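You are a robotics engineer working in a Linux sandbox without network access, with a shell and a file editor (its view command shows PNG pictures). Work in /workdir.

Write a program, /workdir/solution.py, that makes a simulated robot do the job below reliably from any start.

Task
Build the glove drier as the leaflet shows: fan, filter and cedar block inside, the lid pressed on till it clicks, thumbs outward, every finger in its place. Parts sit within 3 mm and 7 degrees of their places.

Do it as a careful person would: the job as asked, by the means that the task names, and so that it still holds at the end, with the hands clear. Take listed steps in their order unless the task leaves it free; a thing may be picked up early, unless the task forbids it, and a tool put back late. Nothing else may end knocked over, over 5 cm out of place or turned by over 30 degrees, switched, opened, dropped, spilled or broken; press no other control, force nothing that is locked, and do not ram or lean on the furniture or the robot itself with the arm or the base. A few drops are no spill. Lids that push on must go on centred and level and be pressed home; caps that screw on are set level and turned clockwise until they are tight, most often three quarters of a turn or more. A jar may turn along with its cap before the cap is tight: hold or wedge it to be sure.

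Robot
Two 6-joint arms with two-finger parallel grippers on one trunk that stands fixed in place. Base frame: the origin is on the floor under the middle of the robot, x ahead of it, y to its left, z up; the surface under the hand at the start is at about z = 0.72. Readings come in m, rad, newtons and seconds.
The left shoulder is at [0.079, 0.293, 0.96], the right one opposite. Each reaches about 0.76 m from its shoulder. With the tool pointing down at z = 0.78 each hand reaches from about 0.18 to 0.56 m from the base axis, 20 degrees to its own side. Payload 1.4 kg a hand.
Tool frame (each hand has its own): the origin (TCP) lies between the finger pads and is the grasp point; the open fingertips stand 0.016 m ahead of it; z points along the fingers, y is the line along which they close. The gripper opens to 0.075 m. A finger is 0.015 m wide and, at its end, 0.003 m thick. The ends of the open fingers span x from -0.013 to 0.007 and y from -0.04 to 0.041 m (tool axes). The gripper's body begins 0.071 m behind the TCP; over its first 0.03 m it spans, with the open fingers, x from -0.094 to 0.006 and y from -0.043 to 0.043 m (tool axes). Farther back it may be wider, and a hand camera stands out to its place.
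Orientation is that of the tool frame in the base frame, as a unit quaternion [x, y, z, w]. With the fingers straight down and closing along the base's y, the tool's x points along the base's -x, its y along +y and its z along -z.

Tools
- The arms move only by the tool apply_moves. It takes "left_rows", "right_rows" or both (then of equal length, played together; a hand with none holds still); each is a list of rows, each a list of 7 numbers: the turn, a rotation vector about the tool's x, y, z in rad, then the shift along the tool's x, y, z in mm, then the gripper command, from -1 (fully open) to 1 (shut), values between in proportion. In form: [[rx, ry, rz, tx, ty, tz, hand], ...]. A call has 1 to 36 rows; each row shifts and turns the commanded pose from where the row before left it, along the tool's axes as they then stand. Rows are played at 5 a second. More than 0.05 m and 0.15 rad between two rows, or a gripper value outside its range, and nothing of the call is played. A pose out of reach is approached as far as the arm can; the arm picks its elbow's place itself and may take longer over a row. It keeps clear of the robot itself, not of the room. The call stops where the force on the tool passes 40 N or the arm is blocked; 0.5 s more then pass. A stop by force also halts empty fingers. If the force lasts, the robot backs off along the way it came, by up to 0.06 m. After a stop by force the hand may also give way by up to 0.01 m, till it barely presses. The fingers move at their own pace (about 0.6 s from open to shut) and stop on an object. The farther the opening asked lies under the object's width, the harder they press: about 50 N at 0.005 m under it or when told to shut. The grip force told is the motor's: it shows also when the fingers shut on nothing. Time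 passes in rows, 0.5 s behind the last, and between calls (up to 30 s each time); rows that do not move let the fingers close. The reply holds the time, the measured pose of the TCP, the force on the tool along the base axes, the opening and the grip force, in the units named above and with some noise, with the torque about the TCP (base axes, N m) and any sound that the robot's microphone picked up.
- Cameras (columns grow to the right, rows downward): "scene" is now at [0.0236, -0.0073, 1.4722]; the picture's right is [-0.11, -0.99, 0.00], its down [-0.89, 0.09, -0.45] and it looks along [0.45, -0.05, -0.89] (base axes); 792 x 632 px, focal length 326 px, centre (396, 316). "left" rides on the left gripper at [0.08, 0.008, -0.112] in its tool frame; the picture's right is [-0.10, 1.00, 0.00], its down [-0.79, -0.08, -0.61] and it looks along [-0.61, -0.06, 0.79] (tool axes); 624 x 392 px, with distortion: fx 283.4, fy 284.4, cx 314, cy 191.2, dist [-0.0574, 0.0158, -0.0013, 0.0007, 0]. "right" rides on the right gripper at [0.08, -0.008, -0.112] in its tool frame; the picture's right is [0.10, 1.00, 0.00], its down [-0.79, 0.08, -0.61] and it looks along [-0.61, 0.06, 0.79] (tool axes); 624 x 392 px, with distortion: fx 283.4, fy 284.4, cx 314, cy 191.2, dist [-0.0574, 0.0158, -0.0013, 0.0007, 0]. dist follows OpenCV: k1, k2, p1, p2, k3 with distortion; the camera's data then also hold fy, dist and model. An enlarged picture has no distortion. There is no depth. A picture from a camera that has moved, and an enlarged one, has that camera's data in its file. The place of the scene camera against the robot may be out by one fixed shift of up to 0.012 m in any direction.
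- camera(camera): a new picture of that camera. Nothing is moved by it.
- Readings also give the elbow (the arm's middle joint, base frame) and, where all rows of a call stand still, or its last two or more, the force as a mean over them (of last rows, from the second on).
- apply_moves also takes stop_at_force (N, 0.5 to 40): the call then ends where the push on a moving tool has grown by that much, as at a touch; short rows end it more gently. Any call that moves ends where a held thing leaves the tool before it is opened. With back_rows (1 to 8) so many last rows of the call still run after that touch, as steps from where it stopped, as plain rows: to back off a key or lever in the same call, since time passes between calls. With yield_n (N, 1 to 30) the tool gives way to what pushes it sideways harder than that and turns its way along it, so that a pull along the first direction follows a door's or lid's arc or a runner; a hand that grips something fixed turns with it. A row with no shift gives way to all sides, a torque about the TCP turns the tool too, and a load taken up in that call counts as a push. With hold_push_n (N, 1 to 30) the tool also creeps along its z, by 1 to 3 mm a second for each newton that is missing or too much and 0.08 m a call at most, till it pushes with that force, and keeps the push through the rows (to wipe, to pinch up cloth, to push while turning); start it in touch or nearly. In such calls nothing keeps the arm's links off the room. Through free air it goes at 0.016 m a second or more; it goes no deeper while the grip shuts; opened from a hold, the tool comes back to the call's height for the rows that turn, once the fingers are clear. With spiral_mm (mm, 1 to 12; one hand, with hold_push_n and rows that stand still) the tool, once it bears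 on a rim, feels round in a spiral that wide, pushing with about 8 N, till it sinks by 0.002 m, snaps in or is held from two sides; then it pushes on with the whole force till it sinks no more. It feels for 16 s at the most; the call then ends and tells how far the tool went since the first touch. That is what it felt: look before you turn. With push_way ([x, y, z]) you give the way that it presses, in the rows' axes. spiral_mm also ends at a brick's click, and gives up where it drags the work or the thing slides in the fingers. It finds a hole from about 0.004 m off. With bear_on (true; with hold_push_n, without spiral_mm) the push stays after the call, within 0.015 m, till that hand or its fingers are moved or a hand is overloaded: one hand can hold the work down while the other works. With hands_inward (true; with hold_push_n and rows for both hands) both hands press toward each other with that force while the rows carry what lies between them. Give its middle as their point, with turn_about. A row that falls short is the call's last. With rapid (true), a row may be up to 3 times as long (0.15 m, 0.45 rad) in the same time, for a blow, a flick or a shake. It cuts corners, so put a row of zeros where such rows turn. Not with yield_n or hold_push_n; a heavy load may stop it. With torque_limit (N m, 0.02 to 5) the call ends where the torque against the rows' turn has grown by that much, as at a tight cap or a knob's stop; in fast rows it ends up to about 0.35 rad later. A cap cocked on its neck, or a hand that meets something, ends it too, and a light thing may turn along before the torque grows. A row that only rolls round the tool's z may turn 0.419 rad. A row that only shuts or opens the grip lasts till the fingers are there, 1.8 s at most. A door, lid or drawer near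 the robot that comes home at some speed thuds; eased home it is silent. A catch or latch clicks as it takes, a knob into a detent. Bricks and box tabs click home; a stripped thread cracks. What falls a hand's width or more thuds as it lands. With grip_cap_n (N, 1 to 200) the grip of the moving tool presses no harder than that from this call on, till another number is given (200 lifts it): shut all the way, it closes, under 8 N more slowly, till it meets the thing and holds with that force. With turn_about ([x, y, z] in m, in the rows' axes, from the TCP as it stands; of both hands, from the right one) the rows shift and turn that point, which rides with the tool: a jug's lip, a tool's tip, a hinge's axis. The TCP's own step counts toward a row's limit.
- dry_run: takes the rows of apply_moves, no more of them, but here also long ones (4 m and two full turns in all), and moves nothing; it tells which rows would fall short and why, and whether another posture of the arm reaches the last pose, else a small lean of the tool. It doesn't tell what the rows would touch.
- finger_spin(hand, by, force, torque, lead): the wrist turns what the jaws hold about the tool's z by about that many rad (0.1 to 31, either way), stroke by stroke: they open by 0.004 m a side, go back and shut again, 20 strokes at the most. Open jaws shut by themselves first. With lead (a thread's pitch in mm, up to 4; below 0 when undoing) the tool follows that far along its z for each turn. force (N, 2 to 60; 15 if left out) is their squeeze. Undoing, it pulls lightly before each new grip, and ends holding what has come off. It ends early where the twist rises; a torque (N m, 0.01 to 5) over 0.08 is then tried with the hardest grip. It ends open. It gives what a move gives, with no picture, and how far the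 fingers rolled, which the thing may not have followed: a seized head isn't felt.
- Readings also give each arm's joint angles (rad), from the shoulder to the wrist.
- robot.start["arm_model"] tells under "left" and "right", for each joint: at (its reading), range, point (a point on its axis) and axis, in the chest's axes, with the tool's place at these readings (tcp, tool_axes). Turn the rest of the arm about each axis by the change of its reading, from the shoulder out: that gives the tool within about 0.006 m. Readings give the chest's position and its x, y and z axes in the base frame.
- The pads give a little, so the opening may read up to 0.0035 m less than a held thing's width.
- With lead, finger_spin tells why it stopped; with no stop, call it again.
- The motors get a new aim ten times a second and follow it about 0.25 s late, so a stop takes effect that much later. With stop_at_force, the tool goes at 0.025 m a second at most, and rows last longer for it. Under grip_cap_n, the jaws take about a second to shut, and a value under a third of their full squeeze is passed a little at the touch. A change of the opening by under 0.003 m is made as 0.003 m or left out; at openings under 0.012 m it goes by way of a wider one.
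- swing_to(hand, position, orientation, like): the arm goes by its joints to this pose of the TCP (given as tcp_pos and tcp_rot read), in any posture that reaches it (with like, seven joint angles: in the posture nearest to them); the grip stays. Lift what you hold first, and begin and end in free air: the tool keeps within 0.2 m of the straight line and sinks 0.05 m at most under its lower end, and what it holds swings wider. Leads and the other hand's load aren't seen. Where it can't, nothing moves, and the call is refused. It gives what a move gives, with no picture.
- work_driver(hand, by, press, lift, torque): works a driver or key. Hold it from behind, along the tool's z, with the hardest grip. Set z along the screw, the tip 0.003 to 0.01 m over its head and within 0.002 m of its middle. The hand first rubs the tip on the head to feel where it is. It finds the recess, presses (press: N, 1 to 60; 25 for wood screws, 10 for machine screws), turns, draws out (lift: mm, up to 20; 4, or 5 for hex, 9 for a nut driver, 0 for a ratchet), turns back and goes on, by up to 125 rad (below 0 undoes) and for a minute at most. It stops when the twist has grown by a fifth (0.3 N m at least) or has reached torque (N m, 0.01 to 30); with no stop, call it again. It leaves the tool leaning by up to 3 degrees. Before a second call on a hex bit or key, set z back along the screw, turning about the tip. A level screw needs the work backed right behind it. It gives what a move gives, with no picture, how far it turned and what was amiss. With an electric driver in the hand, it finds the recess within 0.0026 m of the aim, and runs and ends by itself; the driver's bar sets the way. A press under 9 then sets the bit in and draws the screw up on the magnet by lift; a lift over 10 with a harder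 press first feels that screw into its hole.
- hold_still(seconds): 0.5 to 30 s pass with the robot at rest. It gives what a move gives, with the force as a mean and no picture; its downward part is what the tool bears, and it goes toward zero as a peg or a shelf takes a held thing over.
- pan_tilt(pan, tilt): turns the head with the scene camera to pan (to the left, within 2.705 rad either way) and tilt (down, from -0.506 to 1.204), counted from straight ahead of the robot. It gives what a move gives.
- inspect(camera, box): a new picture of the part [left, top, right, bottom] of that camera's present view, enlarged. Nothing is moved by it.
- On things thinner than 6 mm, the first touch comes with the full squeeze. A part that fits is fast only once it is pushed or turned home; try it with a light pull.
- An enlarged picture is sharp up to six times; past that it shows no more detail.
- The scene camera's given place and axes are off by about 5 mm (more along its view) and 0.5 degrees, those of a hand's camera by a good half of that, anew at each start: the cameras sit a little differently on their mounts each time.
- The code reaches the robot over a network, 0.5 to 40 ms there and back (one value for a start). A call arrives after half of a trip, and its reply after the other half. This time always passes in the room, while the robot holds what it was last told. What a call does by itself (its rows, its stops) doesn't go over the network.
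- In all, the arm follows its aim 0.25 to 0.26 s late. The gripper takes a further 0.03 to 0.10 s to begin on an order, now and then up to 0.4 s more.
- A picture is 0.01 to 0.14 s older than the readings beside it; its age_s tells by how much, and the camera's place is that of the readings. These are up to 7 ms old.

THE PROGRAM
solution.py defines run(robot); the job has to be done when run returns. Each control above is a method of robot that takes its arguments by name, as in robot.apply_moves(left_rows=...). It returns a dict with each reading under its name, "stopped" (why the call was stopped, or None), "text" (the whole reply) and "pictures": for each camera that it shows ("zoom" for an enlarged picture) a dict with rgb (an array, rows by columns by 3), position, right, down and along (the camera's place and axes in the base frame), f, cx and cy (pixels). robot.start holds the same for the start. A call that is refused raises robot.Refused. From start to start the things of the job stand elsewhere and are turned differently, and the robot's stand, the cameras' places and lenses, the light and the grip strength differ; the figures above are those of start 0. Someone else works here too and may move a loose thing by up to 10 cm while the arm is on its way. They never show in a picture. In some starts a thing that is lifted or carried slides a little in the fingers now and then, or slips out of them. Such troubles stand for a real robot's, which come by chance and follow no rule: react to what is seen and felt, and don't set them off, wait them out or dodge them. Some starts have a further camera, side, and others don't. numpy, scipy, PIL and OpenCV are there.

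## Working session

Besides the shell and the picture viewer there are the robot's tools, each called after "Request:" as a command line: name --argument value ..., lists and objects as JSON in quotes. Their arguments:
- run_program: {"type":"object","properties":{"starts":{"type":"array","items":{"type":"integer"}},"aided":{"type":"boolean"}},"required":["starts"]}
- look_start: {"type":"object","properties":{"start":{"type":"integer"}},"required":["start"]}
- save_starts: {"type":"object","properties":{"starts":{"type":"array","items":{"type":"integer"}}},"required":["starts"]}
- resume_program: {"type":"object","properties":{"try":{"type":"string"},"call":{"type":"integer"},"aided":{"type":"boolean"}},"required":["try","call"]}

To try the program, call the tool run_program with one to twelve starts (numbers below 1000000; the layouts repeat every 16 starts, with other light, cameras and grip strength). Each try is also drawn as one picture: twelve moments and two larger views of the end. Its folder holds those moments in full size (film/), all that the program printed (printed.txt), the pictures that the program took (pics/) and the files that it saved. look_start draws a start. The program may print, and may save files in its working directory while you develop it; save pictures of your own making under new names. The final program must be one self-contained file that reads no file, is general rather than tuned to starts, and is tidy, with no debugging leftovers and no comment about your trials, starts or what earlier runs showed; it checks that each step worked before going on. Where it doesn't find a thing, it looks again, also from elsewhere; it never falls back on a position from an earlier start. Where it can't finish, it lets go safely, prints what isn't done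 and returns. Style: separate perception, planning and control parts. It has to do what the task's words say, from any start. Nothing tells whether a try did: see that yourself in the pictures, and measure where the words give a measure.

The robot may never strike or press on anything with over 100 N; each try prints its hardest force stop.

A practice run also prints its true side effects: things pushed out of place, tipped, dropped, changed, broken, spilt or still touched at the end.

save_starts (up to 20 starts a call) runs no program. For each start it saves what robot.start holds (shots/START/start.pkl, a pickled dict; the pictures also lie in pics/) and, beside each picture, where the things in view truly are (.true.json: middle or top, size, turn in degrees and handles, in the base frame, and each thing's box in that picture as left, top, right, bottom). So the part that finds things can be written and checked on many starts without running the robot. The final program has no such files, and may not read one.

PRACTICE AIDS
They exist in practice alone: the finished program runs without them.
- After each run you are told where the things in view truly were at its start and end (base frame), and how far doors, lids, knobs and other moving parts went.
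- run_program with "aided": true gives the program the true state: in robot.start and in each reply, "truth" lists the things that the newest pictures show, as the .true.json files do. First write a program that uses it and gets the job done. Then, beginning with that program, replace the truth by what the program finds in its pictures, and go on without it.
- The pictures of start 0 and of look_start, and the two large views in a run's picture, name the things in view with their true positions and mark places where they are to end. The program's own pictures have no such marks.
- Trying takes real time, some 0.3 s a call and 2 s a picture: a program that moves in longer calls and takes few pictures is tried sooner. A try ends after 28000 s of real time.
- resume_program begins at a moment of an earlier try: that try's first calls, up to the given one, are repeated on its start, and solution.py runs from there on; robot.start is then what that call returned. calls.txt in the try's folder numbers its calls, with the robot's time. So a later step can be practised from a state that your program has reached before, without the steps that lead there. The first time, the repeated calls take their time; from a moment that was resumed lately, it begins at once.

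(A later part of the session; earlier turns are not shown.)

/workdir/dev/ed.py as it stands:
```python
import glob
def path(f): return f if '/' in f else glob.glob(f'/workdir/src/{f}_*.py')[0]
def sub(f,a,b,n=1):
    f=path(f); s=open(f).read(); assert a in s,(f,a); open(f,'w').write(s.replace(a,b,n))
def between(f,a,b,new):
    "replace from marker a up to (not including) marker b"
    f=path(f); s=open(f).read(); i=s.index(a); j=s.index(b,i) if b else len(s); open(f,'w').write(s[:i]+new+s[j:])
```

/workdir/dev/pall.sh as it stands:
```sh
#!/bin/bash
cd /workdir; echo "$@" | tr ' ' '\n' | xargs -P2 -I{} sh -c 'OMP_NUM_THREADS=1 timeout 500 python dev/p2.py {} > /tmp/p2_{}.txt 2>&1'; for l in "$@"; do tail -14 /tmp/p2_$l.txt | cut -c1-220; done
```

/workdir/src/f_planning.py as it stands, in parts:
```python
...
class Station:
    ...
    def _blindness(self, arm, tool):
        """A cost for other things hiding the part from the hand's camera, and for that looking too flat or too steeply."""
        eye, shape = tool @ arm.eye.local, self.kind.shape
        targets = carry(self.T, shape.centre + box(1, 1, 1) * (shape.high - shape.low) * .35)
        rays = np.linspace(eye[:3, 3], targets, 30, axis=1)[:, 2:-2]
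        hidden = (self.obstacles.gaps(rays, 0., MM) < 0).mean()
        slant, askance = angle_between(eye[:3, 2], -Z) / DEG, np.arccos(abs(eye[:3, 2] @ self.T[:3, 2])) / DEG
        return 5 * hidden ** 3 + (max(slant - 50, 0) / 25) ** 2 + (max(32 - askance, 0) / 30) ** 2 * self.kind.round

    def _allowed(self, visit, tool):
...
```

```bash
cd /workdir; dev/pall.sh 0 3 > /tmp/before.txt; python - <<'E'
import sys; sys.path.insert(0,'dev')
from ed import *
sub('f','''        return 5 * hidden ** 3 + (max(slant - 50, 0) / 25) ** 2 + (max(32 - askance, 0) / 30) ** 2 * self.kind.round
''','''        flatness = (max(slant - 50, 0) / 25) ** 2 + (max(slant - 69, 0) / 6) ** 2
        return 5 * hidden ** 3 + flatness + (max(32 - askance, 0) / 30) ** 2 * self.kind.round
''')
E
dev/pall.sh 0 3 > /tmp/after.txt; diff /tmp/before.txt /tmp/after.txt | head -60; cat dev/p2.py | head -50
```

```text
1,2c1,2
< L0 stops 4 cpu 70
<    cedar block [252.1 -447.3 741.0] up[-0.0 0.0 1.0] 7.8 little finger l15*>Z | 8.3 medium finger l16>Z | 7.4 r30
---
> L0 stops 4 cpu 72
>    cedar block [252.1 -447.3 741.0] up[-0.0 0.0 1.0] 7.8 little finger l15*>Z | 9.1 medium finger r16>Z | 7.4 r30
5,7c5,7
< L3 stops 5 cpu 81
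<    cedar block [280.5 -324.5 741.0] up[0.0 -0.0 1.0] 8.5 medium finger l16>Z | 7.0 r30
<    filter [270.8 -456.7 729.4] up[0.1 1.0 0.1] 26.2 r30*~>X | 10.0 r8>Z | 1.8 r8
---
> L3 stops 6 cpu 95
>    cedar block [280.5 -324.5 741.0] up[0.0 -0.0 1.0] 8.6 medium finger l16*>Z | 7.8 r30
>    filter [270.8 -456.7 729.4] up[0.1 1.0 0.1] 31.7 r30*~>X | 14.1 r8~>Z | 1.8 r8
9c9
<    right palm [406.9 517.6 734.0] up[1.0 0.0 -0.0] 15.6 l61*>X | 7.6 l33*
---
>    right palm [406.9 517.6 734.0] up[1.0 0.0 -0.0] 18.1 l61*>X | 10.0 r33*>Z | 1.4 r28
# offline: plan the whole job on snapshots.  p2.py [starts...]
import sys; sys.path.insert(0,'/workdir/dev')
from shim import *
SNAP={0:'022_start0',2:'027_start2',4:'027_start4',3:'027_start3'}
SNAP.update({s%16:f'028_start{s}' for s in (33,35,37,38,39,40,41,42,43,44,45,47)})
for d in sorted(glob.glob('/workdir/snaps/*.pkl')): SNAP[int(os.path.basename(d)[:-4])]=d
def allows(arm,q): return Obstacles([Frame(shape=TRUNK)]).arm_gaps(arm,q,.04,.1).min()>-.003
Arm.allows=allows
def snap(l):
    p=SNAP[l]; b=restore(None,p if p[0]=='/' else f'/workdir/runs/{p}/ck_0.pkl'); w=b.world; o=b.place.overview
    new=World(); w.walls=[Frame(None,w.mat,x.shape,'wall') for x in new.walls]
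    if not hasattr(o,'beyond'):
        w.clutter=[]; o=b.place.overview=Survey(w,o.view,o.hands); o.outline_clutter()
    for a in b.arms: a.failures=[]
    return b
COST=[]; CHOOSE=ORIG[Builder,'choose']
@wrap(Planner,'transfer')
def _(old,*a): r=old(*a); COST.append(r[0]); return r
def job(l,verbose=False):
    b=snap(l); w=b.world; out=[]; t0=time.time(); tot=0
    for seat in b.steps:
        desc=[]
        for go in range(8):
            parts=[p for p in b.loose_parts() if p.kind is seat.kind]
            if not parts: desc.append('MISSING'); break
            if go==0: where=' / '.join(f'{r1(p.middle)} up{r1(p.T[2,:3],1)}' for p in parts[:2])
            COST.clear()
            try: part,leg=CHOOSE(b,seat)
            except Trouble as t: desc.append(str(t)); part=parts[0]; break
            g=leg[0].grasp; desc.append(f'{min(COST):.1f}'+('' if part.kind is seat.kind else ' '+part.name)+f' {leg[0].arm.name[0]}{g.width*1e3:.0f}'+'*'*(g not in part.kind.grasps)+'~'*int(leg[0].skew.trace()<3.999)+('' if leg[1] is None else '>'+'XYZ'[np.abs(leg[1][2,:3]).argmax()]))
            if leg[1] is None: break
            part.T=leg[1]; tot+=1
        if not parts: part=Part(seat.kind,seat.T); w.parts.append(part)
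        part.T=seat.T; part.hang_from(seat.holder.part); seat.part=part
        if verbose or len(desc)>1 or not parts or min(COST)>7 or '*' in desc[0]: out.append(f'   {seat.name} {where} {" | ".join(desc)}')
    print(f'L{l} stops {tot} cpu {time.time()-t0:.0f}'); print('\n'.join(out),flush=True)
if __name__=='__main__':
    for l in map(int,sys.argv[1:]): job(l)
```

```bash
cd /workdir; cp /tmp/src_035/f_planning.py src/f_planning.py; diff -r src /tmp/src_035 && echo same; dev/mk.sh "limit=3600,keep=1"; cat solution.py; cat dev/sm.sh dev/ds.sh
```

```text
same
import sys; sys.path.insert(0,'/workdir/dev')
from shim import *
def run(robot): main(robot,limit=3600,keep=1)
#!/bin/bash
# short summary of runs: sm.sh 026 [width of trouble lines]
for d in /workdir/runs/$1_start*; do echo "$(basename $d): done $(tail -1 $d/ck.txt | cut -d' ' -f1) spirals $(grep -c spiral $d/log.txt) stops $(grep -c STOP $d/log.txt) closer $(grep -c '  closer' $d/log.txt) $(grep END $d/log.txt | cut -c1-32)"; grep -E '^!!|Error' $d/log.txt | cut -c3-${2:-110} | head -${3:-14}; done
#!/bin/bash
# drop summary: ds.sh RUN [width]
for r in /workdir/runs/$1*; do echo "## ${r##*/}"; grep -h 'DROP\|TRUE\|  over\|closer\|!!\|END' $r/log.txt | grep -v 'injected' | sed 's/ e-t.*//; s/ finger//g; s/ tube//g; s/stopped in row [0-9]* ([a-z]* hand): //; s/; the commanded.*//; s/\.[0-9]\([] ]\)/\1/g' | uniq | cut -c1-${2:-110}; done
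```

Request:
run_program --starts '[92,93,94,95,96,97,98,99]' --aided true

```text
start 92: the program ran to its end; ended at 1398 s after 1226 calls; force stops 0; side effects: none; picture: runs/036_start92/film.png
truly, at the start (base frame, m): glove drier base middle [0.47, -0.05, 0.752], turned -90.0 degrees; fan wheel middle [0.266, 0.231, 0.741], turned -159.0 degrees; air filter middle [0.355, -0.431, 0.744], turned -45.0 degrees; cedar block middle [0.27, -0.338, 0.741], turned -100.0 degrees; wrist tube middle [0.374, 0.411, 0.754], turned 106.0 degrees; drier palm middle [0.44, 0.194, 0.768], turned -105.0 degrees; little finger tube middle [0.505, 0.113, 0.754], turned 59.0 degrees; medium finger tube middle [0.456, 0.352, 0.761], turned 26.0 degrees; long finger tube middle [0.525, 0.145, 0.766], turned -90.0 degrees; medium finger tube middle [0.558, 0.254, 0.761], turned 36.0 degrees; thumb tube middle [0.256, 0.321, 0.753], turned -172.0 degrees; wrist tube middle [0.348, -0.346, 0.758], turned 120.0 degrees; drier palm middle [0.62, -0.413, 0.734], turned -92.0 degrees; little finger tube middle [0.39, -0.257, 0.754], turned 132.0 degrees; medium finger tube middle [0.59, -0.03, 0.752], turned -90.0 degrees; long finger tube middle [0.525, -0.445, 0.766], turned -90.0 degrees
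truly, at the end (base frame, m): glove drier base middle [0.47, -0.05, 0.752], turned -90.0 degrees; fan wheel middle [0.471, -0.05, 0.753], turned 82.0 degrees; wrist tube middle [0.471, 0.021, 0.809], turned -90.0 degrees; drier palm middle [0.471, 0.035, 0.859], turned 90.0 degrees; little finger tube middle [0.471, -0.015, 0.907], turned 119.0 degrees; medium finger tube middle [0.471, 0.009, 0.914], turned 11.0 degrees; long finger tube middle [0.471, 0.033, 0.92], turned -120.0 degrees; medium finger tube middle [0.471, 0.057, 0.914], turned 7.0 degrees; thumb tube middle [0.471, 0.085, 0.882], turned -98.0 degrees; wrist tube middle [0.47, -0.122, 0.809], turned -90.0 degrees; drier palm middle [0.47, -0.136, 0.859], turned -91.0 degrees; little finger tube middle [0.47, -0.087, 0.907], turned -110.0 degrees; medium finger tube middle [0.469, -0.158, 0.914], turned -88.0 degrees; long finger tube middle [0.469, -0.134, 0.92], turned 0.0 degrees; medium finger tube middle [0.47, -0.11, 0.914], turned -175.0 degrees; thumb tube middle [0.469, -0.186, 0.882], turned 175.0 degrees

start 93: the program ran to its end; ended at 1110 s after 1053 calls; force stops 0; side effects: none; picture: runs/036_start93/film.png
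truly, at the start (base frame, m): glove drier base middle [0.42, 0.0, 0.752], turned -90.0 degrees; fan wheel middle [0.236, 0.378, 0.741], turned -72.0 degrees; air filter middle [0.412, -0.434, 0.744], turned 136.0 degrees; cedar block middle [0.308, -0.417, 0.741], turned -116.0 degrees; wrist tube middle [0.555, 0.391, 0.754], turned 140.0 degrees; drier palm middle [0.392, 0.22, 0.768], turned -51.0 degrees; little finger tube middle [0.567, 0.169, 0.745], turned -104.0 degrees; medium finger tube middle [0.221, 0.282, 0.761], turned 112.0 degrees; long finger tube middle [0.475, 0.195, 0.766], turned -90.0 degrees; medium finger tube middle [0.505, 0.046, 0.761], turned -18.0 degrees; thumb tube middle [0.418, 0.434, 0.753], turned -127.0 degrees; wrist tube middle [0.322, -0.223, 0.758], turned -62.0 degrees; drier palm middle [0.213, -0.473, 0.759], turned -128.0 degrees; little finger tube middle [0.522, -0.436, 0.754], turned -169.0 degrees; medium finger tube middle [0.511, -0.055, 0.761], turned -70.0 degrees; long finger tube middle [0.475, -0.395, 0.766], turned -90.0 degrees
truly, at the end (base frame, m): glove drier base middle [0.42, 0.0, 0.752], turned -90.0 degrees; fan wheel middle [0.42, 0.0, 0.753], turned -58.0 degrees; wrist tube middle [0.421, 0.072, 0.809], turned 90.0 degrees; drier palm middle [0.421, 0.085, 0.859], turned 91.0 degrees; little finger tube middle [0.421, 0.036, 0.907], turned -131.0 degrees; medium finger tube middle [0.421, 0.06, 0.914], turned -96.0 degrees; long finger tube middle [0.421, 0.084, 0.92], turned -135.0 degrees; medium finger tube middle [0.421, 0.108, 0.914], turned -19.0 degrees; thumb tube middle [0.421, 0.136, 0.882], turned 23.0 degrees; wrist tube middle [0.42, -0.072, 0.809], turned 90.0 degrees; drier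 palm middle [0.42, -0.086, 0.859], turned -90.0 degrees; little finger tube middle [0.42, -0.036, 0.907], turned -114.0 degrees; medium finger tube middle [0.42, -0.06, 0.914], turned -55.0 degrees; long finger tube middle [0.42, -0.084, 0.92], turned 92.0 degrees; medium finger tube middle [0.42, -0.108, 0.914], turned 82.0 degrees; thumb tube middle [0.42, -0.136, 0.882], turned -94.0 degrees

start 94: the program ran to its end; ended at 1217 s after 1135 calls; force stops 0; side effects: none; picture: runs/036_start94/film.png
truly, at the start (base frame, m): glove drier base middle [0.42, -0.05, 0.752], turned -90.0 degrees; fan wheel middle [0.299, 0.192, 0.741], turned -77.0 degrees; air filter middle [0.394, -0.483, 0.744], turned 179.0 degrees; cedar block middle [0.29, -0.374, 0.741], turned 169.0 degrees; wrist tube middle [0.524, 0.305, 0.758], turned 96.0 degrees; drier palm middle [0.218, 0.368, 0.768], turned -128.0 degrees; little finger tube middle [0.522, 0.128, 0.754], turned 53.0 degrees; medium finger tube middle [0.37, 0.378, 0.761], turned 85.0 degrees; long finger tube middle [0.475, 0.145, 0.766], turned -90.0 degrees; medium finger tube middle [0.516, 0.009, 0.761], turned -131.0 degrees; thumb tube middle [0.341, 0.32, 0.753], turned 169.0 degrees; wrist tube middle [0.207, -0.232, 0.758], turned -50.0 degrees; drier palm middle [0.379, -0.263, 0.768], turned -1.0 degrees; little finger tube middle [0.396, -0.373, 0.754], turned -173.0 degrees; medium finger tube middle [0.504, -0.114, 0.761], turned -25.0 degrees; long finger tube middle [0.475, -0.445, 0.766], turned -90.0 degrees
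truly, at the end (base frame, m): glove drier base middle [0.421, -0.05, 0.752], turned -90.0 degrees; fan wheel middle [0.42, -0.051, 0.753], turned 13.0 degrees; wrist tube middle [0.421, 0.021, 0.809], turned 90.0 degrees; drier palm middle [0.421, 0.034, 0.859], turned 90.0 degrees; little finger tube middle [0.421, -0.015, 0.907], turned 56.0 degrees; medium finger tube middle [0.422, 0.009, 0.914], turned 160.0 degrees; long finger tube middle [0.422, 0.032, 0.92], turned -123.0 degrees; medium finger tube middle [0.422, 0.057, 0.914], turned -89.0 degrees; thumb tube middle [0.422, 0.085, 0.882], turned 107.0 degrees; wrist tube middle [0.42, -0.122, 0.809], turned -89.0 degrees; drier palm middle [0.42, -0.136, 0.859], turned -89.0 degrees; little finger tube middle [0.42, -0.087, 0.907], turned -126.0 degrees; medium finger tube middle [0.42, -0.111, 0.914], turned -24.0 degrees; long finger tube middle [0.42, -0.135, 0.92], turned 59.0 degrees; medium finger tube middle [0.421, -0.159, 0.914], turned -160.0 degrees; thumb tube middle [0.422, -0.187, 0.882], turned -18.0 degrees

start 95: the program ran to its end; ended at 1527 s after 1272 calls; force stops 0; side effects: none; picture: runs/036_start95/film.png
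truly, at the start (base frame, m): glove drier base middle [0.47, 0.0, 0.752], turned -90.0 degrees; fan wheel middle [0.365, 0.413, 0.741], turned 20.0 degrees; air filter middle [0.369, -0.163, 0.744], turned 95.0 degrees; cedar block middle [0.31, -0.202, 0.741], turned 4.0 degrees; wrist tube middle [0.313, 0.288, 0.758], turned -6.0 degrees; drier palm middle [0.407, 0.219, 0.768], turned -110.0 degrees; little finger tube middle [0.594, 0.145, 0.745], turned -123.0 degrees; medium finger tube middle [0.263, 0.333, 0.761], turned -67.0 degrees; long finger tube middle [0.525, 0.195, 0.766], turned -90.0 degrees; medium finger tube middle [0.611, 0.233, 0.732], turned 73.0 degrees; thumb tube middle [0.607, 0.381, 0.729], turned 83.0 degrees; wrist tube middle [0.439, -0.414, 0.758], turned -65.0 degrees; drier palm middle [0.562, -0.496, 0.734], turned -173.0 degrees; little finger tube middle [0.324, -0.413, 0.754], turned -103.0 degrees; long finger tube middle [0.525, -0.395, 0.766], turned -90.0 degrees; medium finger tube middle [0.59, -0.177, 0.752], turned -21.0 degrees
truly, at the end (base frame, m): glove drier base middle [0.471, 0.0, 0.752], turned -90.0 degrees; fan wheel middle [0.471, 0.0, 0.753], turned 66.0 degrees; wrist tube middle [0.471, 0.072, 0.809], turned 91.0 degrees; drier palm middle [0.471, 0.086, 0.859], turned 92.0 degrees; little finger tube middle [0.473, 0.036, 0.907], turned -72.0 degrees; medium finger tube middle [0.472, 0.06, 0.914], turned 21.0 degrees; long finger tube middle [0.471, 0.084, 0.92], turned -133.0 degrees; medium finger tube middle [0.473, -0.107, 0.914], turned -144.0 degrees; thumb tube middle [0.474, -0.135, 0.882], turned -99.0 degrees; wrist tube middle [0.472, -0.072, 0.809], turned -89.0 degrees; drier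 palm middle [0.472, -0.085, 0.859], turned -88.0 degrees; little finger tube middle [0.47, -0.036, 0.907], turned 48.0 degrees; medium finger tube middle [0.471, -0.06, 0.914], turned -179.0 degrees; long finger tube middle [0.472, -0.084, 0.92], turned 33.0 degrees; medium finger tube middle [0.47, 0.108, 0.914], turned 131.0 degrees; thumb tube middle [0.469, 0.136, 0.882], turned 86.0 degrees

start 96: the program ran to its end; ended at 1252 s after 1126 calls; force stops 0; side effects: none; picture: runs/036_start96/film.png
truly, at the start (base frame, m): glove drier base middle [0.47, 0.0, 0.752], turned -90.0 degrees; fan wheel middle [0.417, 0.377, 0.741], turned 118.0 degrees; air filter middle [0.407, -0.45, 0.743], turned -176.0 degrees; cedar block middle [0.262, -0.438, 0.741], turned -174.0 degrees; wrist tube middle [0.248, 0.256, 0.758], turned 47.0 degrees; drier palm middle [0.303, 0.202, 0.768], turned 180.0 degrees; little finger tube middle [0.615, 0.081, 0.745], turned -97.0 degrees; medium finger tube middle [0.33, 0.286, 0.761], turned 118.0 degrees; long finger tube middle [0.525, 0.195, 0.766], turned -90.0 degrees; medium finger tube middle [0.589, -0.013, 0.752], turned 60.0 degrees; thumb tube middle [0.302, 0.339, 0.753], turned 152.0 degrees; wrist tube middle [0.254, -0.376, 0.758], turned 45.0 degrees; drier palm middle [0.392, -0.289, 0.768], turned 67.0 degrees; little finger tube middle [0.422, -0.165, 0.754], turned 26.0 degrees; medium finger tube middle [0.575, 0.128, 0.761], turned -97.0 degrees; long finger tube middle [0.525, -0.395, 0.766], turned -90.0 degrees
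truly, at the end (base frame, m): glove drier base middle [0.471, 0.0, 0.752], turned -90.0 degrees; fan wheel middle [0.471, 0.0, 0.753], turned -16.0 degrees; air filter middle [0.47, -0.08, 0.752], turned -90.0 degrees; wrist tube middle [0.471, 0.072, 0.809], turned 90.0 degrees; drier palm middle [0.47, 0.086, 0.859], turned 90.0 degrees; little finger tube middle [0.471, 0.037, 0.907], turned 99.0 degrees; medium finger tube middle [0.471, 0.108, 0.914], turned -152.0 degrees; long finger tube middle [0.47, 0.084, 0.92], turned -135.0 degrees; medium finger tube middle [0.471, 0.06, 0.914], turned 1.0 degrees; thumb tube middle [0.47, 0.136, 0.882], turned -118.0 degrees; wrist tube middle [0.471, -0.072, 0.809], turned 90.0 degrees; drier palm middle [0.471, -0.085, 0.859], turned -90.0 degrees; little finger tube middle [0.47, -0.036, 0.907], turned -95.0 degrees; medium finger tube middle [0.471, -0.06, 0.914], turned -112.0 degrees; long finger tube middle [0.47, -0.084, 0.92], turned 32.0 degrees; medium finger tube middle [0.471, -0.108, 0.914], turned 30.0 degrees

start 97: the program ran to its end; ended at 1411 s after 1376 calls; force stops 0; side effects: none; picture: runs/036_start97/film.png
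truly, at the start (base frame, m): glove drier base middle [0.42, -0.1, 0.752], turned -90.0 degrees; fan wheel middle [0.369, 0.139, 0.741], turned -14.0 degrees; air filter middle [0.428, -0.499, 0.744], turned 171.0 degrees; cedar block middle [0.182, -0.364, 0.738], turned 98.0 degrees; wrist tube middle [0.231, 0.227, 0.758], turned 166.0 degrees; drier palm middle [0.247, 0.33, 0.768], turned -173.0 degrees; little finger tube middle [0.546, 0.207, 0.745], turned 111.0 degrees; medium finger tube middle [0.217, 0.175, 0.761], turned 180.0 degrees; long finger tube middle [0.475, 0.095, 0.766], turned -90.0 degrees; medium finger tube middle [0.51, 0.171, 0.761], turned -155.0 degrees; thumb tube middle [0.295, 0.182, 0.753], turned -61.0 degrees; wrist tube middle [0.375, -0.291, 0.758], turned 162.0 degrees; drier palm middle [0.375, -0.414, 0.768], turned -90.0 degrees; little finger tube middle [0.368, -0.508, 0.754], turned 3.0 degrees; medium finger tube middle [0.514, 0.006, 0.761], turned -121.0 degrees; long finger tube middle [0.475, -0.495, 0.766], turned -90.0 degrees
truly, at the end (base frame, m): glove drier base middle [0.421, -0.099, 0.752], turned -90.0 degrees; fan wheel middle [0.421, -0.1, 0.753], turned -44.0 degrees; wrist tube middle [0.421, -0.171, 0.809], turned 89.0 degrees; drier palm middle [0.421, -0.014, 0.859], turned 89.0 degrees; little finger tube middle [0.421, -0.063, 0.907], turned 110.0 degrees; medium finger tube middle [0.421, -0.039, 0.914], turned -30.0 degrees; long finger tube middle [0.422, -0.015, 0.92], turned -120.0 degrees; medium finger tube middle [0.422, 0.009, 0.914], turned -139.0 degrees; thumb tube middle [0.422, 0.036, 0.882], turned 12.0 degrees; wrist tube middle [0.421, -0.027, 0.809], turned -90.0 degrees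; drier palm middle [0.421, -0.185, 0.859], turned -91.0 degrees; little finger tube middle [0.422, -0.135, 0.907], turned 139.0 degrees; medium finger tube middle [0.421, -0.159, 0.914], turned -106.0 degrees; long finger tube middle [0.42, -0.183, 0.92], turned 29.0 degrees; medium finger tube middle [0.42, -0.208, 0.914], turned 36.0 degrees; thumb tube middle [0.42, -0.235, 0.882], turned -35.0 degrees

start 98: the program ran to its end; ended at 1230 s after 1170 calls; force stops 0; side effects: none; picture: runs/036_start98/film.png
truly, at the start (base frame, m): glove drier base middle [0.42, -0.05, 0.752], turned -90.0 degrees; fan wheel middle [0.212, 0.259, 0.741], turned 27.0 degrees; air filter middle [0.363, -0.259, 0.744], turned -4.0 degrees; cedar block middle [0.309, -0.336, 0.741], turned 118.0 degrees; wrist tube middle [0.495, 0.376, 0.758], turned -1.0 degrees; drier palm middle [0.311, 0.315, 0.768], turned 99.0 degrees; little finger tube middle [0.576, 0.104, 0.745], turned 81.0 degrees; medium finger tube middle [0.349, 0.156, 0.761], turned 112.0 degrees; long finger tube middle [0.475, 0.145, 0.766], turned -90.0 degrees; medium finger tube middle [0.42, 0.251, 0.761], turned -119.0 degrees; thumb tube middle [0.314, 0.221, 0.753], turned -21.0 degrees; wrist tube middle [0.308, -0.233, 0.758], turned -24.0 degrees; drier palm middle [0.264, -0.544, 0.734], turned -17.0 degrees; little finger tube middle [0.363, -0.461, 0.754], turned -109.0 degrees; medium finger tube middle [0.525, 0.058, 0.761], turned -116.0 degrees; long finger tube middle [0.475, -0.445, 0.766], turned -90.0 degrees
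truly, at the end (base frame, m): glove drier base middle [0.42, -0.05, 0.752], turned -90.0 degrees; fan wheel middle [0.42, -0.05, 0.753], turned 148.0 degrees; wrist tube middle [0.421, 0.022, 0.809], turned -89.0 degrees; drier palm middle [0.42, 0.035, 0.859], turned 91.0 degrees; little finger tube middle [0.421, -0.014, 0.907], turned 80.0 degrees; medium finger tube middle [0.42, 0.058, 0.914], turned -172.0 degrees; long finger tube middle [0.42, 0.033, 0.92], turned -104.0 degrees; medium finger tube middle [0.421, 0.009, 0.914], turned -117.0 degrees; thumb tube middle [0.419, 0.085, 0.882], turned 10.0 degrees; wrist tube middle [0.42, -0.122, 0.809], turned 90.0 degrees; drier palm middle [0.42, -0.136, 0.859], turned -91.0 degrees; little finger tube middle [0.421, -0.086, 0.907], turned 36.0 degrees; medium finger tube middle [0.42, -0.11, 0.914], turned -102.0 degrees; long finger tube middle [0.42, -0.134, 0.92], turned 75.0 degrees; medium finger tube middle [0.42, -0.158, 0.914], turned 148.0 degrees; thumb tube middle [0.419, -0.186, 0.882], turned -31.0 degrees

start 99: the program ran to its end; ended at 1716 s after 1562 calls; force stops 0; side effects: none; picture: runs/036_start99/film.png
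truly, at the start (base frame, m): glove drier base middle [0.47, 0.0, 0.752], turned -90.0 degrees; fan wheel middle [0.567, 0.437, 0.741], turned 135.0 degrees; air filter middle [0.279, -0.465, 0.73], turned 90.0 degrees; cedar block middle [0.288, -0.333, 0.741], turned -96.0 degrees; wrist tube middle [0.365, 0.201, 0.758], turned 174.0 degrees; drier palm middle [0.411, 0.509, 0.734], turned -12.0 degrees; little finger tube middle [0.491, 0.318, 0.754], turned 95.0 degrees; medium finger tube middle [0.413, 0.206, 0.761], turned -78.0 degrees; long finger tube middle [0.525, 0.195, 0.766], turned -90.0 degrees; medium finger tube middle [0.61, 0.069, 0.752], turned 95.0 degrees; thumb tube middle [0.246, 0.289, 0.753], turned -86.0 degrees; wrist tube middle [0.45, -0.278, 0.758], turned -50.0 degrees; drier palm middle [0.463, -0.438, 0.768], turned -173.0 degrees; little finger tube middle [0.416, -0.175, 0.754], turned -1.0 degrees; medium finger tube middle [0.487, -0.16, 0.761], turned -178.0 degrees; long finger tube middle [0.525, -0.395, 0.766], turned -90.0 degrees
truly, at the end (base frame, m): glove drier base middle [0.472, 0.0, 0.752], turned -90.0 degrees; fan wheel middle [0.472, -0.001, 0.753], turned 61.0 degrees; cedar block middle [0.472, 0.088, 0.749], turned 90.0 degrees; wrist tube middle [0.472, 0.071, 0.809], turned 90.0 degrees; drier palm middle [0.473, -0.086, 0.859], turned -90.0 degrees; little finger tube middle [0.473, 0.035, 0.907], turned 139.0 degrees; medium finger tube middle [0.472, 0.107, 0.914], turned -9.0 degrees; long finger tube middle [0.473, 0.083, 0.92], turned -120.0 degrees; medium finger tube middle [0.473, 0.059, 0.914], turned -159.0 degrees; thumb tube middle [0.473, 0.135, 0.882], turned 5.0 degrees; wrist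 tube middle [0.472, -0.072, 0.809], turned -90.0 degrees; drier palm middle [0.473, 0.085, 0.859], turned 90.0 degrees; little finger tube middle [0.472, -0.036, 0.907], turned -124.0 degrees; medium finger tube middle [0.472, -0.06, 0.914], turned -178.0 degrees; long finger tube middle [0.473, -0.084, 0.92], turned 30.0 degrees; medium finger tube middle [0.473, -0.108, 0.914], turned 147.0 degrees
```

```bash
cd /workdir; dev/sm.sh 036 150 12; for d in runs/036_start*; do tail -1 $d/printed.txt | cut -c1-120; done; df -h /workdir | tail -1
```

```text
036_start92: done 18 spirals 4 stops 4 closer 7 END t=1398 real 2805 cpu 409 {'a
 t=233 the wrist tube isn't where it was
 t=1398 the glove drier is built
036_start93: done 18 spirals 2 stops 1 closer 6 END t=1110 real 2265 cpu 288 {'a
 t=1110 the glove drier is built
036_start94: done 18 spirals 6 stops 1 closer 3 END t=1217 real 2558 cpu 289 {'a
 t=675 left thumb: the left thumb has shifted in the fingers
 t=1217 the glove drier is built
036_start95: done 18 spirals 10 stops 3 closer 7 END t=1526 real 3052 cpu 412 {'a
 t=365 fan: the fan isn't seen where it was
 t=372 the fan isn't where it was
 t=987 left index finger: the drier isn't seen where it was
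 t=1526 the glove drier is built
036_start96: done 18 spirals 5 stops 3 closer 3 END t=1252 real 2613 cpu 333 {'a
 t=1252 the glove drier is built
036_start97: done 18 spirals 8 stops 5 closer 5 END t=1411 real 2854 cpu 346 {'a
 t=128 the thumb isn't where it was
 t=547 left wrist tube: the right arm was stopped: stopped in row 26 (right hand): the arm was blocked (arm near the robot's body); the commanded po
 t=633 right wrist tube: the right arm was stopped: stopped in row 25 (right hand): the arm was blocked (arm near the robot's body); the commanded p
 t=1411 the glove drier is built
036_start98: done 18 spirals 3 stops 3 closer 6 END t=1229 real 2501 cpu 332 {'a
 t=933 the medium finger isn't where it was
 t=1229 the glove drier is built
036_start99: done 18 spirals 11 stops 6 closer 6 END t=1716 real 3440 cpu 431 {'a
 t=144 the thumb isn't where it was
 t=835 right wrist tube: the right wrist tube doesn't enter its seat
 t=1716 the glove drier is built
/dev/vda        252G   53G   30G  65% /
```

```bash
cd /workdir; grep -h STOP runs/036_start*/log.txt | cut -c1-170 | sed 's/t=[0-9]*//' | sed 's/[0-9]\+/N/g' | sort | uniq -c | sort -rn | head; grep -n -B12 -A6 'was blocked' runs/036_start97/log.txt | cut -c1-200 | head -70
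```

```text
      2 == right palm  palm@[N.N -N.N N.N] right z[-N.N N.N N.N] y[-N.N -N.N -N.N] STOP[N.N -N.N N.N][N.N N.N N.N] cpu N
      2 == left palm  palm@[N.N N.N N.N] left z[N.N N.N -N.N] y[N.N N.N N.N] STOP[N.N N.N N.N][N.N N.N N.N] cpu N
      2 == cedar block  little finger@[N.N N.N N.N] left z[-N.N N.N -N.N] y[-N.N -N.N -N.N] STOP[N.N N.N N.N][N.N N.N N.N] cpu N
      2 == cedar block  cedar block@[N.N -N.N N.N] right z[-N.N N.N -N.N] y[N.N N.N N.N] STOP[N.N -N.N N.N][N.N N.N N.N] cpu N
      1 == right wrist tube  wrist tube@[N.N N.N N.N] left z[N.N N.N -N.N] y[N.N N.N N.N] STOP[N.N N.N N.N][N.N N.N N.N] cpu N
      1 == right thumb  thumb@[N.N N.N N.N] left z[-N.N N.N N.N] y[-N.N -N.N -N.N] STOP[N.N -N.N N.N][N.N N.N N.N] cpu N
      1 == right palm  palm@[N.N N.N N.N] left z[-N.N N.N N.N] y[N.N N.N N.N] STOP[N.N N.N N.N][N.N N.N N.N] cpu N
      1 == right palm  palm@[N.N -N.N N.N] right z[N.N N.N N.N] y[-N.N -N.N -N.N] STOP[N.N -N.N N.N][-N.N N.N N.N] cpu N
      1 == right palm  palm@[N.N -N.N N.N] right z[N.N N.N -N.N] y[N.N N.N N.N] STOP[N.N -N.N N.N][N.N N.N N.N] cpu N
      1 == right palm  palm@[N.N -N.N N.N] right z[N.N N.N -N.N] y[-N.N -N.N -N.N] STOP[N.N -N.N N.N][N.N N.N N.N] cpu N
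87-   [57] tool 1.6/0.3 ag 0.90 0.93/320 d 0.6/0.4  
88-   [58] tool 0.3/0.0 ag 0.88 0.94/320 d 0.2/0.1  
89-   [59] tool 0.8/0.1 ag 0.85 0.88/320 d 0.6/0.1  
90-   [60] tool 0.7/0.1 ag 0.87 0.83/320 d 0.2/0.1 p[-1.4 -2.5 17.5] r[-0.2 0.5 0.2] 
91-   [61] tool 0.5/0.0 ag 0.88 0.81/320 d 0.4/0.1 p[2.0 -0.4 10.1] r[0.3 -0.2 0.0] 
92-   [62] tool 0.6/0.1 ag 0.88 0.89/320 d 0.3/0.2 p[-0.6 -1.1 2.1] r[-0.2 1.0 0.1] 
93-   bear p[-1.2 -0.3 -5.3] r[0.2 0.6 0.1] [-0.9, -0.7, 25.3] [0.3, -0.27, -0.03] snap
94-   push 30 p[-1.2 -0.3 -5.3] r[0.2 0.6 0.1] -> p[0.3 0.2 -2.7] r[0.3 0.2 0.0] [-1.4, -0.5, 29.1] snap 
95-   [63] tool 0.9/0.2 ag 0.82 0.91/320 d 1.4/0.2  
96-   seated [0.1 -1.4 0.2]
97-  confirms thumb True 0.25 1.0
98-== left wrist tube t=538 wrist tube@[230.4 226.5 758.0] right z[0.4 0.0 -0.9] y[0.0 1.0 0.0]  cpu 1
99:!! t=547 left wrist tube: the right arm was stopped: stopped in row 26 (right hand): the arm was blocked (arm near the robot's body); the commanded pose is now the measured one
100-  confirms thumb True 0.25 1.0
101-== left wrist tube t=555 wrist tube@[374.2 -291.1 758.0] right z[0.0 -0.3 -1.0] y[1.0 0.0 0.0]  cpu 3
102-   [64] tool 0.2/0.2 ag 0.76 0.72/320 d 0.6/0.4  e-t[-0.2 -0.1 -0.0] y162.0 t0
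103-   [65] tool 0.5/0.2 ag 0.72 0.72/320 d 0.2/0.1  e-t[-0.1 -0.1 -0.1] y162.0 t0
104-   [66] tool 0.5/0.1 ag 0.72 0.80/320 d 1.0/0.6  e-t[-1.0 0.2 -0.2] y163.0 t0
105-   [67] tool 0.8/0.1 ag 0.89 0.86/320 d 1.0/0.9 p[0.4 -1.4 34.8] r[0.6 -0.3 -0.5] e-t[-0.3 0.4 -0.3] y-90.0 t0
106-   [68] tool 0.7/0.1 ag 0.87 0.84/320 d 0.3/0.3 p[3.1 0.2 25.9] r[-0.0 -0.3 0.1] e-t[-0.7 0.3 -0.1] y-90.0 t0
107-   spiral 8 p[-0.5 -0.3 14.6] r[-0.4 1.0 0.1] -> p[-0.0 1.0 0.2] r[0.1 0.6 -0.1] [0.1, -0.1, 7.8]  
108-   [69] tool 1.0/0.2 ag 0.89 0.89/320 d 0.2/0.2 p[0.2 0.2 0.9] r[0.3 0.8 -0.1] e-t[-0.8 0.2 -0.0] y-90.0 t1
109-   push 8 p[0.8 -0.6 1.4] r[0.1 0.2 -0.4] -> p[0.4 -0.1 0.7] r[0.4 -0.2 -0.5] [1.4, 0.9, 8.3]  
110-   [70] tool 1.3/0.1 ag 0.93 0.94/320 d 0.5/0.3  e-t[-1.2 -0.4 -0.2] y-90.0 t0
111-   seated [0.4 0.5 0.3]
112-  confirms thumb True 0.26 1.0
113-== right wrist tube t=623 wrist tube@[230.4 226.5 758.0] right z[0.4 0.0 -0.9] y[0.0 1.0 0.0]  cpu 2
114:!! t=633 right wrist tube: the right arm was stopped: stopped in row 25 (right hand): the arm was blocked (arm near the robot's body); the commanded pose is now the measured one
115-  confirms thumb True 0.26 1.0
116-== right wrist tube t=641 wrist tube@[230.4 226.5 758.0] left z[0.0 0.0 -1.0] y[0.0 1.0 0.0] STOP[359.1 119.6 729.0][0.0 0.0 1.0] cpu 2
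117-   [71] tool 1.5/0.3 ag 0.72 0.82/320 d 0.6/0.3  e-t[-0.9 -0.9 -0.1] y166.0 t0
118-   [72] tool 0.6/0.2 ag 0.68 0.78/320 d 0.1/0.1  e-t[-0.9 -0.9 -0.2] y166.0 t0
119-   [73] tool 0.7/0.2 ag 0.72 0.84/320 d 1.4/0.4  e-t[-0.2 0.1 -1.0] y166.0 t1
120-   [74] tool 1.1/0.1 ag 0.75 0.77/320 d 0.7/0.3 p[1.5 -0.7 18.3] r[0.2 -0.1 0.3] e-t[-0.8 0.1 -0.7] y61.0 t1
```

```bash
cd /workdir; cat src/g_control.py; cat dev/blk.py
```

```text
# ======================================================================================
# Control: an arm with soft joints
# ======================================================================================

class Arm:
    """One arm: its readings, its commanded posture and the frames that ride on its tool.

    Each joint is a spring toward the commanded angle and comes to rest short of it by its friction,
    so the command is kept ahead by that much, and by what it takes to exert a wanted force.
    """

    STIFFNESS = np.array([78, 78, 82, 11, 11, 11.])
    FRICTION = np.array([6, 5, 9, 10.5, 9, 10]) * 1e-3
    FRICTION_PER_NM = np.array([0, 2.6, 1, 5, 5, 0]) * 1e-3
    SHOULDER = 1

    def __init__(self, robot, name):
        self.robot, self.name, self.side = robot, name, SIDES[name]
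        self.q = self._posture(robot.start)
        self.aim, self.bias, self.roughness = self.q, np.zeros(6), np.ones(6)
        self.model = Calibration(self.side, self.q)
        self.tool = Frame()
        self.eye = Frame(inv(tool_pose(self.q, self.side)) @ View.mount(robot.start["pictures"][name]), self.tool)
        self.fingers = [Frame(None, self.tool, shape, "finger") for shape in FINGERS]
        self.body = Frame(None, self.tool, GRIPPER, "gripper")
        self.limbs = [Frame(None, None, shape) for shape in LIMBS.values()] + [Frame(None, self.eye, CAMERA)]
        self.opening, self.held, self.heard, self.failures = OPEN, None, "", []
        self._take(robot.start)

    @property
    def rest(self):
        """A posture beside the trunk that leaves the whole table in the scene camera's view."""
        return np.array([.3 * self.side, -.1, 1.6, 1.45, np.pi / 2, .3 * self.side])

    @property
    def parked(self):
        return np.abs(self.q - self.rest).max() < .1

    def hand(self):
        return self.fingers + [self.body]

    def load(self):
        """Points over what the hand holds, in the tool's axes."""
        return self.held and carry(self.held.local, self.held.shape.skin(7 * MM))

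    def grasp(self):
        """How the hand now holds its part."""
        return Grasp(inv(self.held.local), self.width + MM, 0.)

    def _as_told(self, q):
        """Joint angles in this program's sense from the robot's, or the other way round."""
        return q * [-1, 1, 1, 1, -1, -1] + [0, 0, 0, 0, np.pi, 0] if self.side > 0 else q

    def _posture(self, reply):
        """The joint angles, sharpened by the finer reading of the tool's pose."""
        q = self._as_told(np.delete(np.array(reply[self.name + "_joint angles"], float), 2))
        T, R = tool_pose(q, self.side), Rotation.from_quat(reply[self.name + "_tcp_rot"]).as_matrix()
        miss = np.r_[reply[self.name + "_tcp_pos"] - T[:3, 3], rotvec(R @ T[:3, :3].T)]
        weight = np.r_[[6.] * 3, [.6] * 3]
        J = jacobian(q, self.side) * weight[:, None]
        return q + np.linalg.solve(J.T @ J + np.eye(6), J.T @ (miss * weight))

    def _take(self, reply):
        self.reply, self.q, self.width = reply, self._posture(reply), reply[self.name + "_width"]
        self.heard += str(reply.get("heard") or "")
        self.model.advance(self.q)
        frames = self.model.frames(self.q)
        self.tool.T = frames[-1]
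        for limb, link in zip(self.limbs, LIMBS):
            limb.T = frames[link]
        for side, finger in zip((1, -1), self.fingers):
            finger.local = shift(0, side * self.width / 2, 0)

    def _row(self, step=np.zeros(6)):
        return [*map(float, step[3:]), *map(float, step[:3] / MM), float(1 - 2 * self.opening / OPEN)]

    def _move(self, rows, **options):
        try:
            self._take(self.robot.apply_moves(**{self.name + "_rows": rows}, **options))
        except self.robot.Refused as refusal:
            self.take_up_command()
            raise Trouble(f"the {self.name} arm refuses to move: {refusal}")

    def allows(self, postures):
        """Whether the robot would let the arm go through these postures without meeting its own body."""
        poses = tool_pose(np.vstack([self.aim, postures]), self.side)
        try:
            text = self.robot.dry_run(**{self.name + "_rows": [self._row(twist(*pair)) for pair in zip(poses, poses[1:])]})["text"]
        except self.robot.Refused:
            return True
        return "would meet" not in text or (len(postures) == 1 and "another posture" in text)

    def play(self, aims, **options):
        """Command the postures, one a row."""
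        rows, poses = [], tool_pose(np.vstack([self.aim, aims]), self.side)
        for A, B in zip(poses, poses[1:]):
            step = twist(A, B)
            parts = int(max(norm(step[:3]) / .048, norm(step[3:]) / .145)) + 1
            between = [blend(A, B, k / parts) for k in range(parts + 1)]
            rows += [self._row(step) for step in map(twist, between, between[1:])]
        for first in range(0, len(rows), 36):
            self._move(rows[first:first + 36], **options)
            stopped = self.reply["stopped"]
            if stopped or "out of reach" in self.reply["text"]:
                self.take_up_command()
                if stopped or norm(twist(tool_pose(self.q, self.side), poses[-1])[:3]) > 15 * MM:
                    raise Trouble(f"the {self.name} arm was stopped: {stopped or 'out of reach'}")
                return
        self.aim = aims[-1]

    def take_up_command(self):
        """Command the present posture outright, so that the command is known again."""
        T = tool_pose(self.q, self.side)
        self.aim = self.q
        try:
            self._take(self.robot.swing_to(hand=self.name, position=T[:3, 3].tolist(),
                                           orientation=Rotation.from_matrix(T[:3, :3]).as_quat().tolist(),
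                                           like=np.insert(self._as_told(self.q), 2, 0).tolist()))
        except self.robot.Refused as refusal:
            note(f"the {self.name} arm keeps its old command: {refusal}")

    def _reachable(self, aim):
        return np.clip(aim, JOINT_RANGE[:, 0] + [0, 0, .3, 0, .1, 0] + .005, JOINT_RANGE[:, 1] - .005)

    def friction(self, q, torques=0.):
        """How far each joint's command has to lead it, while it exerts these torques."""
        load = np.abs(torques - gravity_torques(q, self.side))
        return self.roughness * (self.FRICTION + self.FRICTION_PER_NM * load)

    @property
    def lead(self):
        return self.aim - self.q - self.bias

    def follow(self, path, free=True):
        """Go along postures, one a row, leading each joint by its friction in the way that it turns."""
        steps = np.diff(np.vstack([self.q, path]), axis=0)
        lead, aims, before = self.lead, [], self.q
        for q, step, coming, friction in zip(path, steps, np.vstack([steps[1:], np.zeros(6)]), self.friction(path)):
            lead = np.clip(lead + 14 * step, -friction, friction)
            aims.append(self._reachable(q + self.bias + lead + coming * [0, 0, 0, .4, .4, .4]))
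        for q in path[:-2]:
            self.model.advance(q)
        self.play(np.array(aims + aims[-1:]))
        way = np.sign(steps[-3:].sum(0))
        slid = ((self.q - before) * way > .01) & (lead * way > .95 * friction) & free
        surprise = np.where(slid, np.clip(self.lead - way * friction, -.01, .01), 0)
        self.bias = self.bias + .15 * surprise
        self.roughness = np.clip(self.roughness + .08 * surprise * way / friction, .4, 3)

    def nudge(self, step):
        """Turn joints by a little each. The others are left slack; one that is stuck is urged on harder."""
        way = np.sign(step)
        lead = np.maximum(np.abs(step) + .85 * self.friction(self.q), self.lead * way + .002)
        self.play(self._reachable(self.q + self.bias + way * lead)[None])

    def posture_for(self, tool):
        q = self.model.readings(tool)
        if np.any(joint_room(q) < -.02):
            raise Trouble(f"the {self.name} arm can't reach")
        return q

    def travel(self, q, obstacles):
        """Go to a posture by a way that is clear. A stop of the other arm resets a parked one's command, too."""
        if self.parked:
            self.take_up_command()
        self.follow(plan_path(self, q, obstacles, max(self.opening, self.width), self.load()))

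    def glide(self, tool, pace=8 * MM, free=True):
        """Move the tool in a straight line, by `pace` a row."""
        step = twist(self.tool.T, tool)
        count = int(max(norm(step[:3]), norm(step[3:]) * .15) / pace) + 2
        shares = np.sin(np.linspace(0, np.pi / 2, count + 1)[1:]) * .5 + np.linspace(0, 1, count + 1)[1:] * .5
        self.follow(self.posture_for(np.array([twisted(self.tool.T, step * share) for share in shares])), free)

    def _motions(self, point):
        """Shift of a point that rides on the tool, and the tool's turn, for each joint."""
        J = jacobian(self.q, self.side)
        J[:3] += np.cross(J[3:].T, self.tool.T[:3, :3] @ point).T
        return J

    def settle(self, tool, point, within, angle, above=0., height=1.5 * MM, tries=8):
        """Stand so that `lower` by `above` brings a point riding on the tool to where that pose would put it.

        The wrist's joints make the finer steps, so the others are moved only where they have to be.
        """
        for attempt in range(tries + 1):
            J = self._motions(point)
            slant = J[:, self.SHOULDER] / J[2, self.SHOULDER]
            miss = np.r_[carry(tool, point) - carry(self.tool.T, point), rotvec(tool[:3, :3] @ self.tool.T[:3, :3].T)]
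            weigh = np.eye(6)
            weigh[:2, 2] = -slant[:2]
            weigh /= np.r_[within, within, height, angle, angle, angle][:, None]
            miss, J = weigh @ (miss + slant * above), weigh @ J
            if max(norm(miss[:2]), *np.abs(miss[2:])) < 1 or attempt == tries:
                return attempt < tries
            stress = np.array([3, 3, 1, 1, 1, 1.])[:, None]
            for joints in ([3, 4, 5], [1, 3, 4, 5], [0, 3, 4, 5], [0, 1, 3, 4, 5], list(range(6))):
                step = np.zeros(6)
                step[joints] = np.linalg.lstsq(J[:, joints] * stress, miss * stress[:, 0], rcond=1e-3)[0]
                if np.abs(miss - J @ step).max() < .85:
                    break
            self.nudge(step * (np.abs(J * step).max(0) > .45))

    def lower(self, by, rows=3):
        """Sink by the shoulder joint alone, so that the way is exact however unevenly the joint slides."""
        step = np.zeros(6)
        step[self.SHOULDER] = -by / jacobian(self.q, self.side)[2, self.SHOULDER]
        start = self.q + self.bias + np.sign(step) * self.friction(self.q)
        self.play(self._reachable(np.linspace(start, start + step, rows + 1)[1:]))

    def rock(self, axis, point, angle, middle):
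        """Turn to and fro by an angle either side of `middle`, keeping up what the tool presses with.

        The axis is one of the room's and goes through a point riding on the tool.
        """
        step = np.linalg.solve(self._motions(point), np.r_[0, 0, 0, axis])
        swing = step * angle + np.sign(step * angle) * self.friction(self.q) * [0, 0, 0, 0, 0, 1]
        shares = np.array([.4, .7, 1, .6, .2, -.2, -.6, -1, -.6, -.2, 0, .1])
        self.play(self._reachable(self.aim + step * middle + np.outer(shares, swing)))

    def back_away(self):
        """Draw the empty hand back, unless it is parked."""
        for way in () if self.parked else (0, 1):
            tool = backed_off(self.tool.T, way, 40 * MM)
            if joint_room(self.model.readings(tool)) > 0:
                return self.glide(tool)

    def bear(self, force, at, most=.095):
        """In contact, exert as much of a force at a point of the room as a command at most so far off can bring about."""
        torques = jacobian(self.q, self.side).T @ np.r_[force, np.cross(at - self.tool.T[:3, 3], force)]
        bend = torques / self.STIFFNESS
        bend *= min(most / norm(jacobian(self.q, self.side)[:3] @ bend), 1)
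        self.play(np.linspace(self.aim, self._reachable(self.q + self.bias + bend), 6)[1:])

    def push(self, way, force, rows, **options):
        """Creep along a way of the room till the tool pushes with a force, and let off again."""
        self._move([self._row()] * rows, hold_push_n=float(force), push_way=(way @ self.tool.T[:3, :3]).tolist(), **options)
        self.take_up_command()

    def set_grip(self, opening, squeeze=200):
        """Open or shut the fingers and wait for them."""
        self.opening = opening
        self.play(np.array([self.aim] * 2), grip_cap_n=squeeze)
        for _ in range(4):
            before = self.width
            if abs(self.width - opening) < 1.5 * MM:
                break
            self.play(np.array([self.aim]))
            if abs(self.width - before) < .3 * MM:
                break

    def picture(self, points=None):
        """The hand camera's whole view, or an enlarged part of it that holds the points."""
        whole = self.robot.start["pictures"][self.name]
        view = View.of(whole, self.eye)
        box = [0, 0, *view.size] if points is None else view.box_round(points, 14, 5)
        return View.of(self.robot.inspect(camera=self.name, box=[int(v) for v in box])["pictures"]["zoom"], self.eye)
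# the log block round a look: blk.py 034.80/027 ...
import sys,re
for tag in sys.argv[1:]:
    r,n=tag.split('/'); s=open(f'/workdir/runs/{r.replace(".","_start")}/log.txt').read()
    b=next(b for b in s.split('\n== ') if f'[{int(n)}] tool' in b).split('\n'); k=next(i for i,l in enumerate(b) if f'[{int(n)}] tool' in l)
    print('#',tag,re.sub(r'@\[.*?\]| cpu.*','',b[0]))
    for l in b[k:k+12]:
        l=re.sub(r'tool \S+ ag | y-?\d+\.0','',l).strip(); print('  ',l[:120])
        if 'seated' in l or '!!' in l: break
```

```bash
cd /workdir; sed -n 1,40p dev/jt.py; python dev/jt.py 036_start97 right 538 550 2>&1 | cut -c1-220 | head -20; grep -n "TRUNK" -A8 src/b_models.py | head -50; grep -h "near the robot's body" runs/0*/log.txt | wc -l;  grep -B1 -h "near the robot's body" runs/0*/log.txt | grep '^==' | cut -c1-140
```

```text
# joint table: jt.py RUN hand t0 t1
import sys; sys.path.insert(0,'/workdir/dev')
from shim import *
K=Arm.STIFFNESS
def table(run,h):
    L=pickle.load(open(f'/workdir/runs/{run}/log.pkl','rb')); s=SIDES[h]
    a=Arm.__new__(Arm); a.name=h; a.side=s
    q=a._posture(L[0][2]); C=tool_pose(q,s); out=[]
    for i,(n,k,r) in enumerate(L):
        if 'clock' not in r: continue
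        if n=='swing_to' and k['hand']==h: C=pose(Rotation.from_quat(k['orientation']).as_matrix(),k['position']); rows=0
        elif n=='apply_moves' and h+'_rows' in k:
            for row in k[h+'_rows']: C=C@pose(rot(row[:3]),np.array(row[3:6])/1000)
            rows=len(k[h+'_rows'])*(-1 if 'hold_push_n' in k or r['stopped'] else 1)
        else: continue
        q=a._posture(r); w=np.r_[r[h+'_wrist_force'],r[h+'_moment']]
        out.append((r['clock'],rows,joint_angles(C,s),q,-jacobian(q,s).T@w/K,r[h+'_width']))
    return out
if __name__=='__main__':
    O=table(*sys.argv[1:3]); t0,t1=map(float,sys.argv[3:5])
    for (t,n,c,q,l,w),p in zip(O[1:],O):
        if t0<=t<=t1: print(f'{t:.1f} {n:2d} q3 {q[2]:.2f} lead0',ri(c-p[3]),'|went',ri(q-p[3]),'|c-q',ri(c-q),'|tau/K',ri(l))
541.0  0 q3 1.60 lead0   -0    0    0   -0    0    0 |went    0   -0    2   -2   -2   -0 |c-q   -0    0   -2    2    2    0 |tau/K    1    1    1    1   -1    1
546.6 -26 q3 0.93 lead0 1579 1176 -687 -723  -29  307 |went 1533 1141 -668 -690  -16  292 |c-q   46   35  -19  -33  -13   15 |tau/K    5    6   11   75   -8    1
547.3  0 q3 0.93 lead0    0    0    0   -0    0   -0 |went   -1    1   -0    0   -0   -0 |c-q    1   -1    0   -0    0    0 |tau/K    0    5    8   46   -4   -2
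549.5  8 q3 0.99 lead0   -8 -146   75   60  -11  -13 |went   -4 -112   57   51   -2   -2 |c-q   -4  -34   18    8   -9  -12 |tau/K    2   10   19  123   -8    4
102:TRUNK = Shape([Solid(box((-300, 157), 412, (865, 897)), BLACK, traced=False),
103-               Solid(box((-300, 140), 407, (0, 850)), BLACK, traced=False)])
104-
105-
106-class Grasp:
107-    """Where the tool stands in a part's axes, how wide the part is there and what speaks against it.
108-
109-    A `rough` one leaves it open how the part comes to sit in the fingers.
110-    """
4
== left wrist tube t=473 wrist tube@[229.1 226.6 758.0] right z[0.4 0.0 -0.9] y[0.0 1.0 0.0]  cpu 1
== left wrist tube t=481 wrist tube@[228.9 226.6 758.0] right z[0.4 0.0 -0.9] y[0.0 1.0 0.0]  cpu 1
== left wrist tube t=538 wrist tube@[230.4 226.5 758.0] right z[0.4 0.0 -0.9] y[0.0 1.0 0.0]  cpu 1
== right wrist tube t=623 wrist tube@[230.4 226.5 758.0] right z[0.4 0.0 -0.9] y[0.0 1.0 0.0]  cpu 2
```

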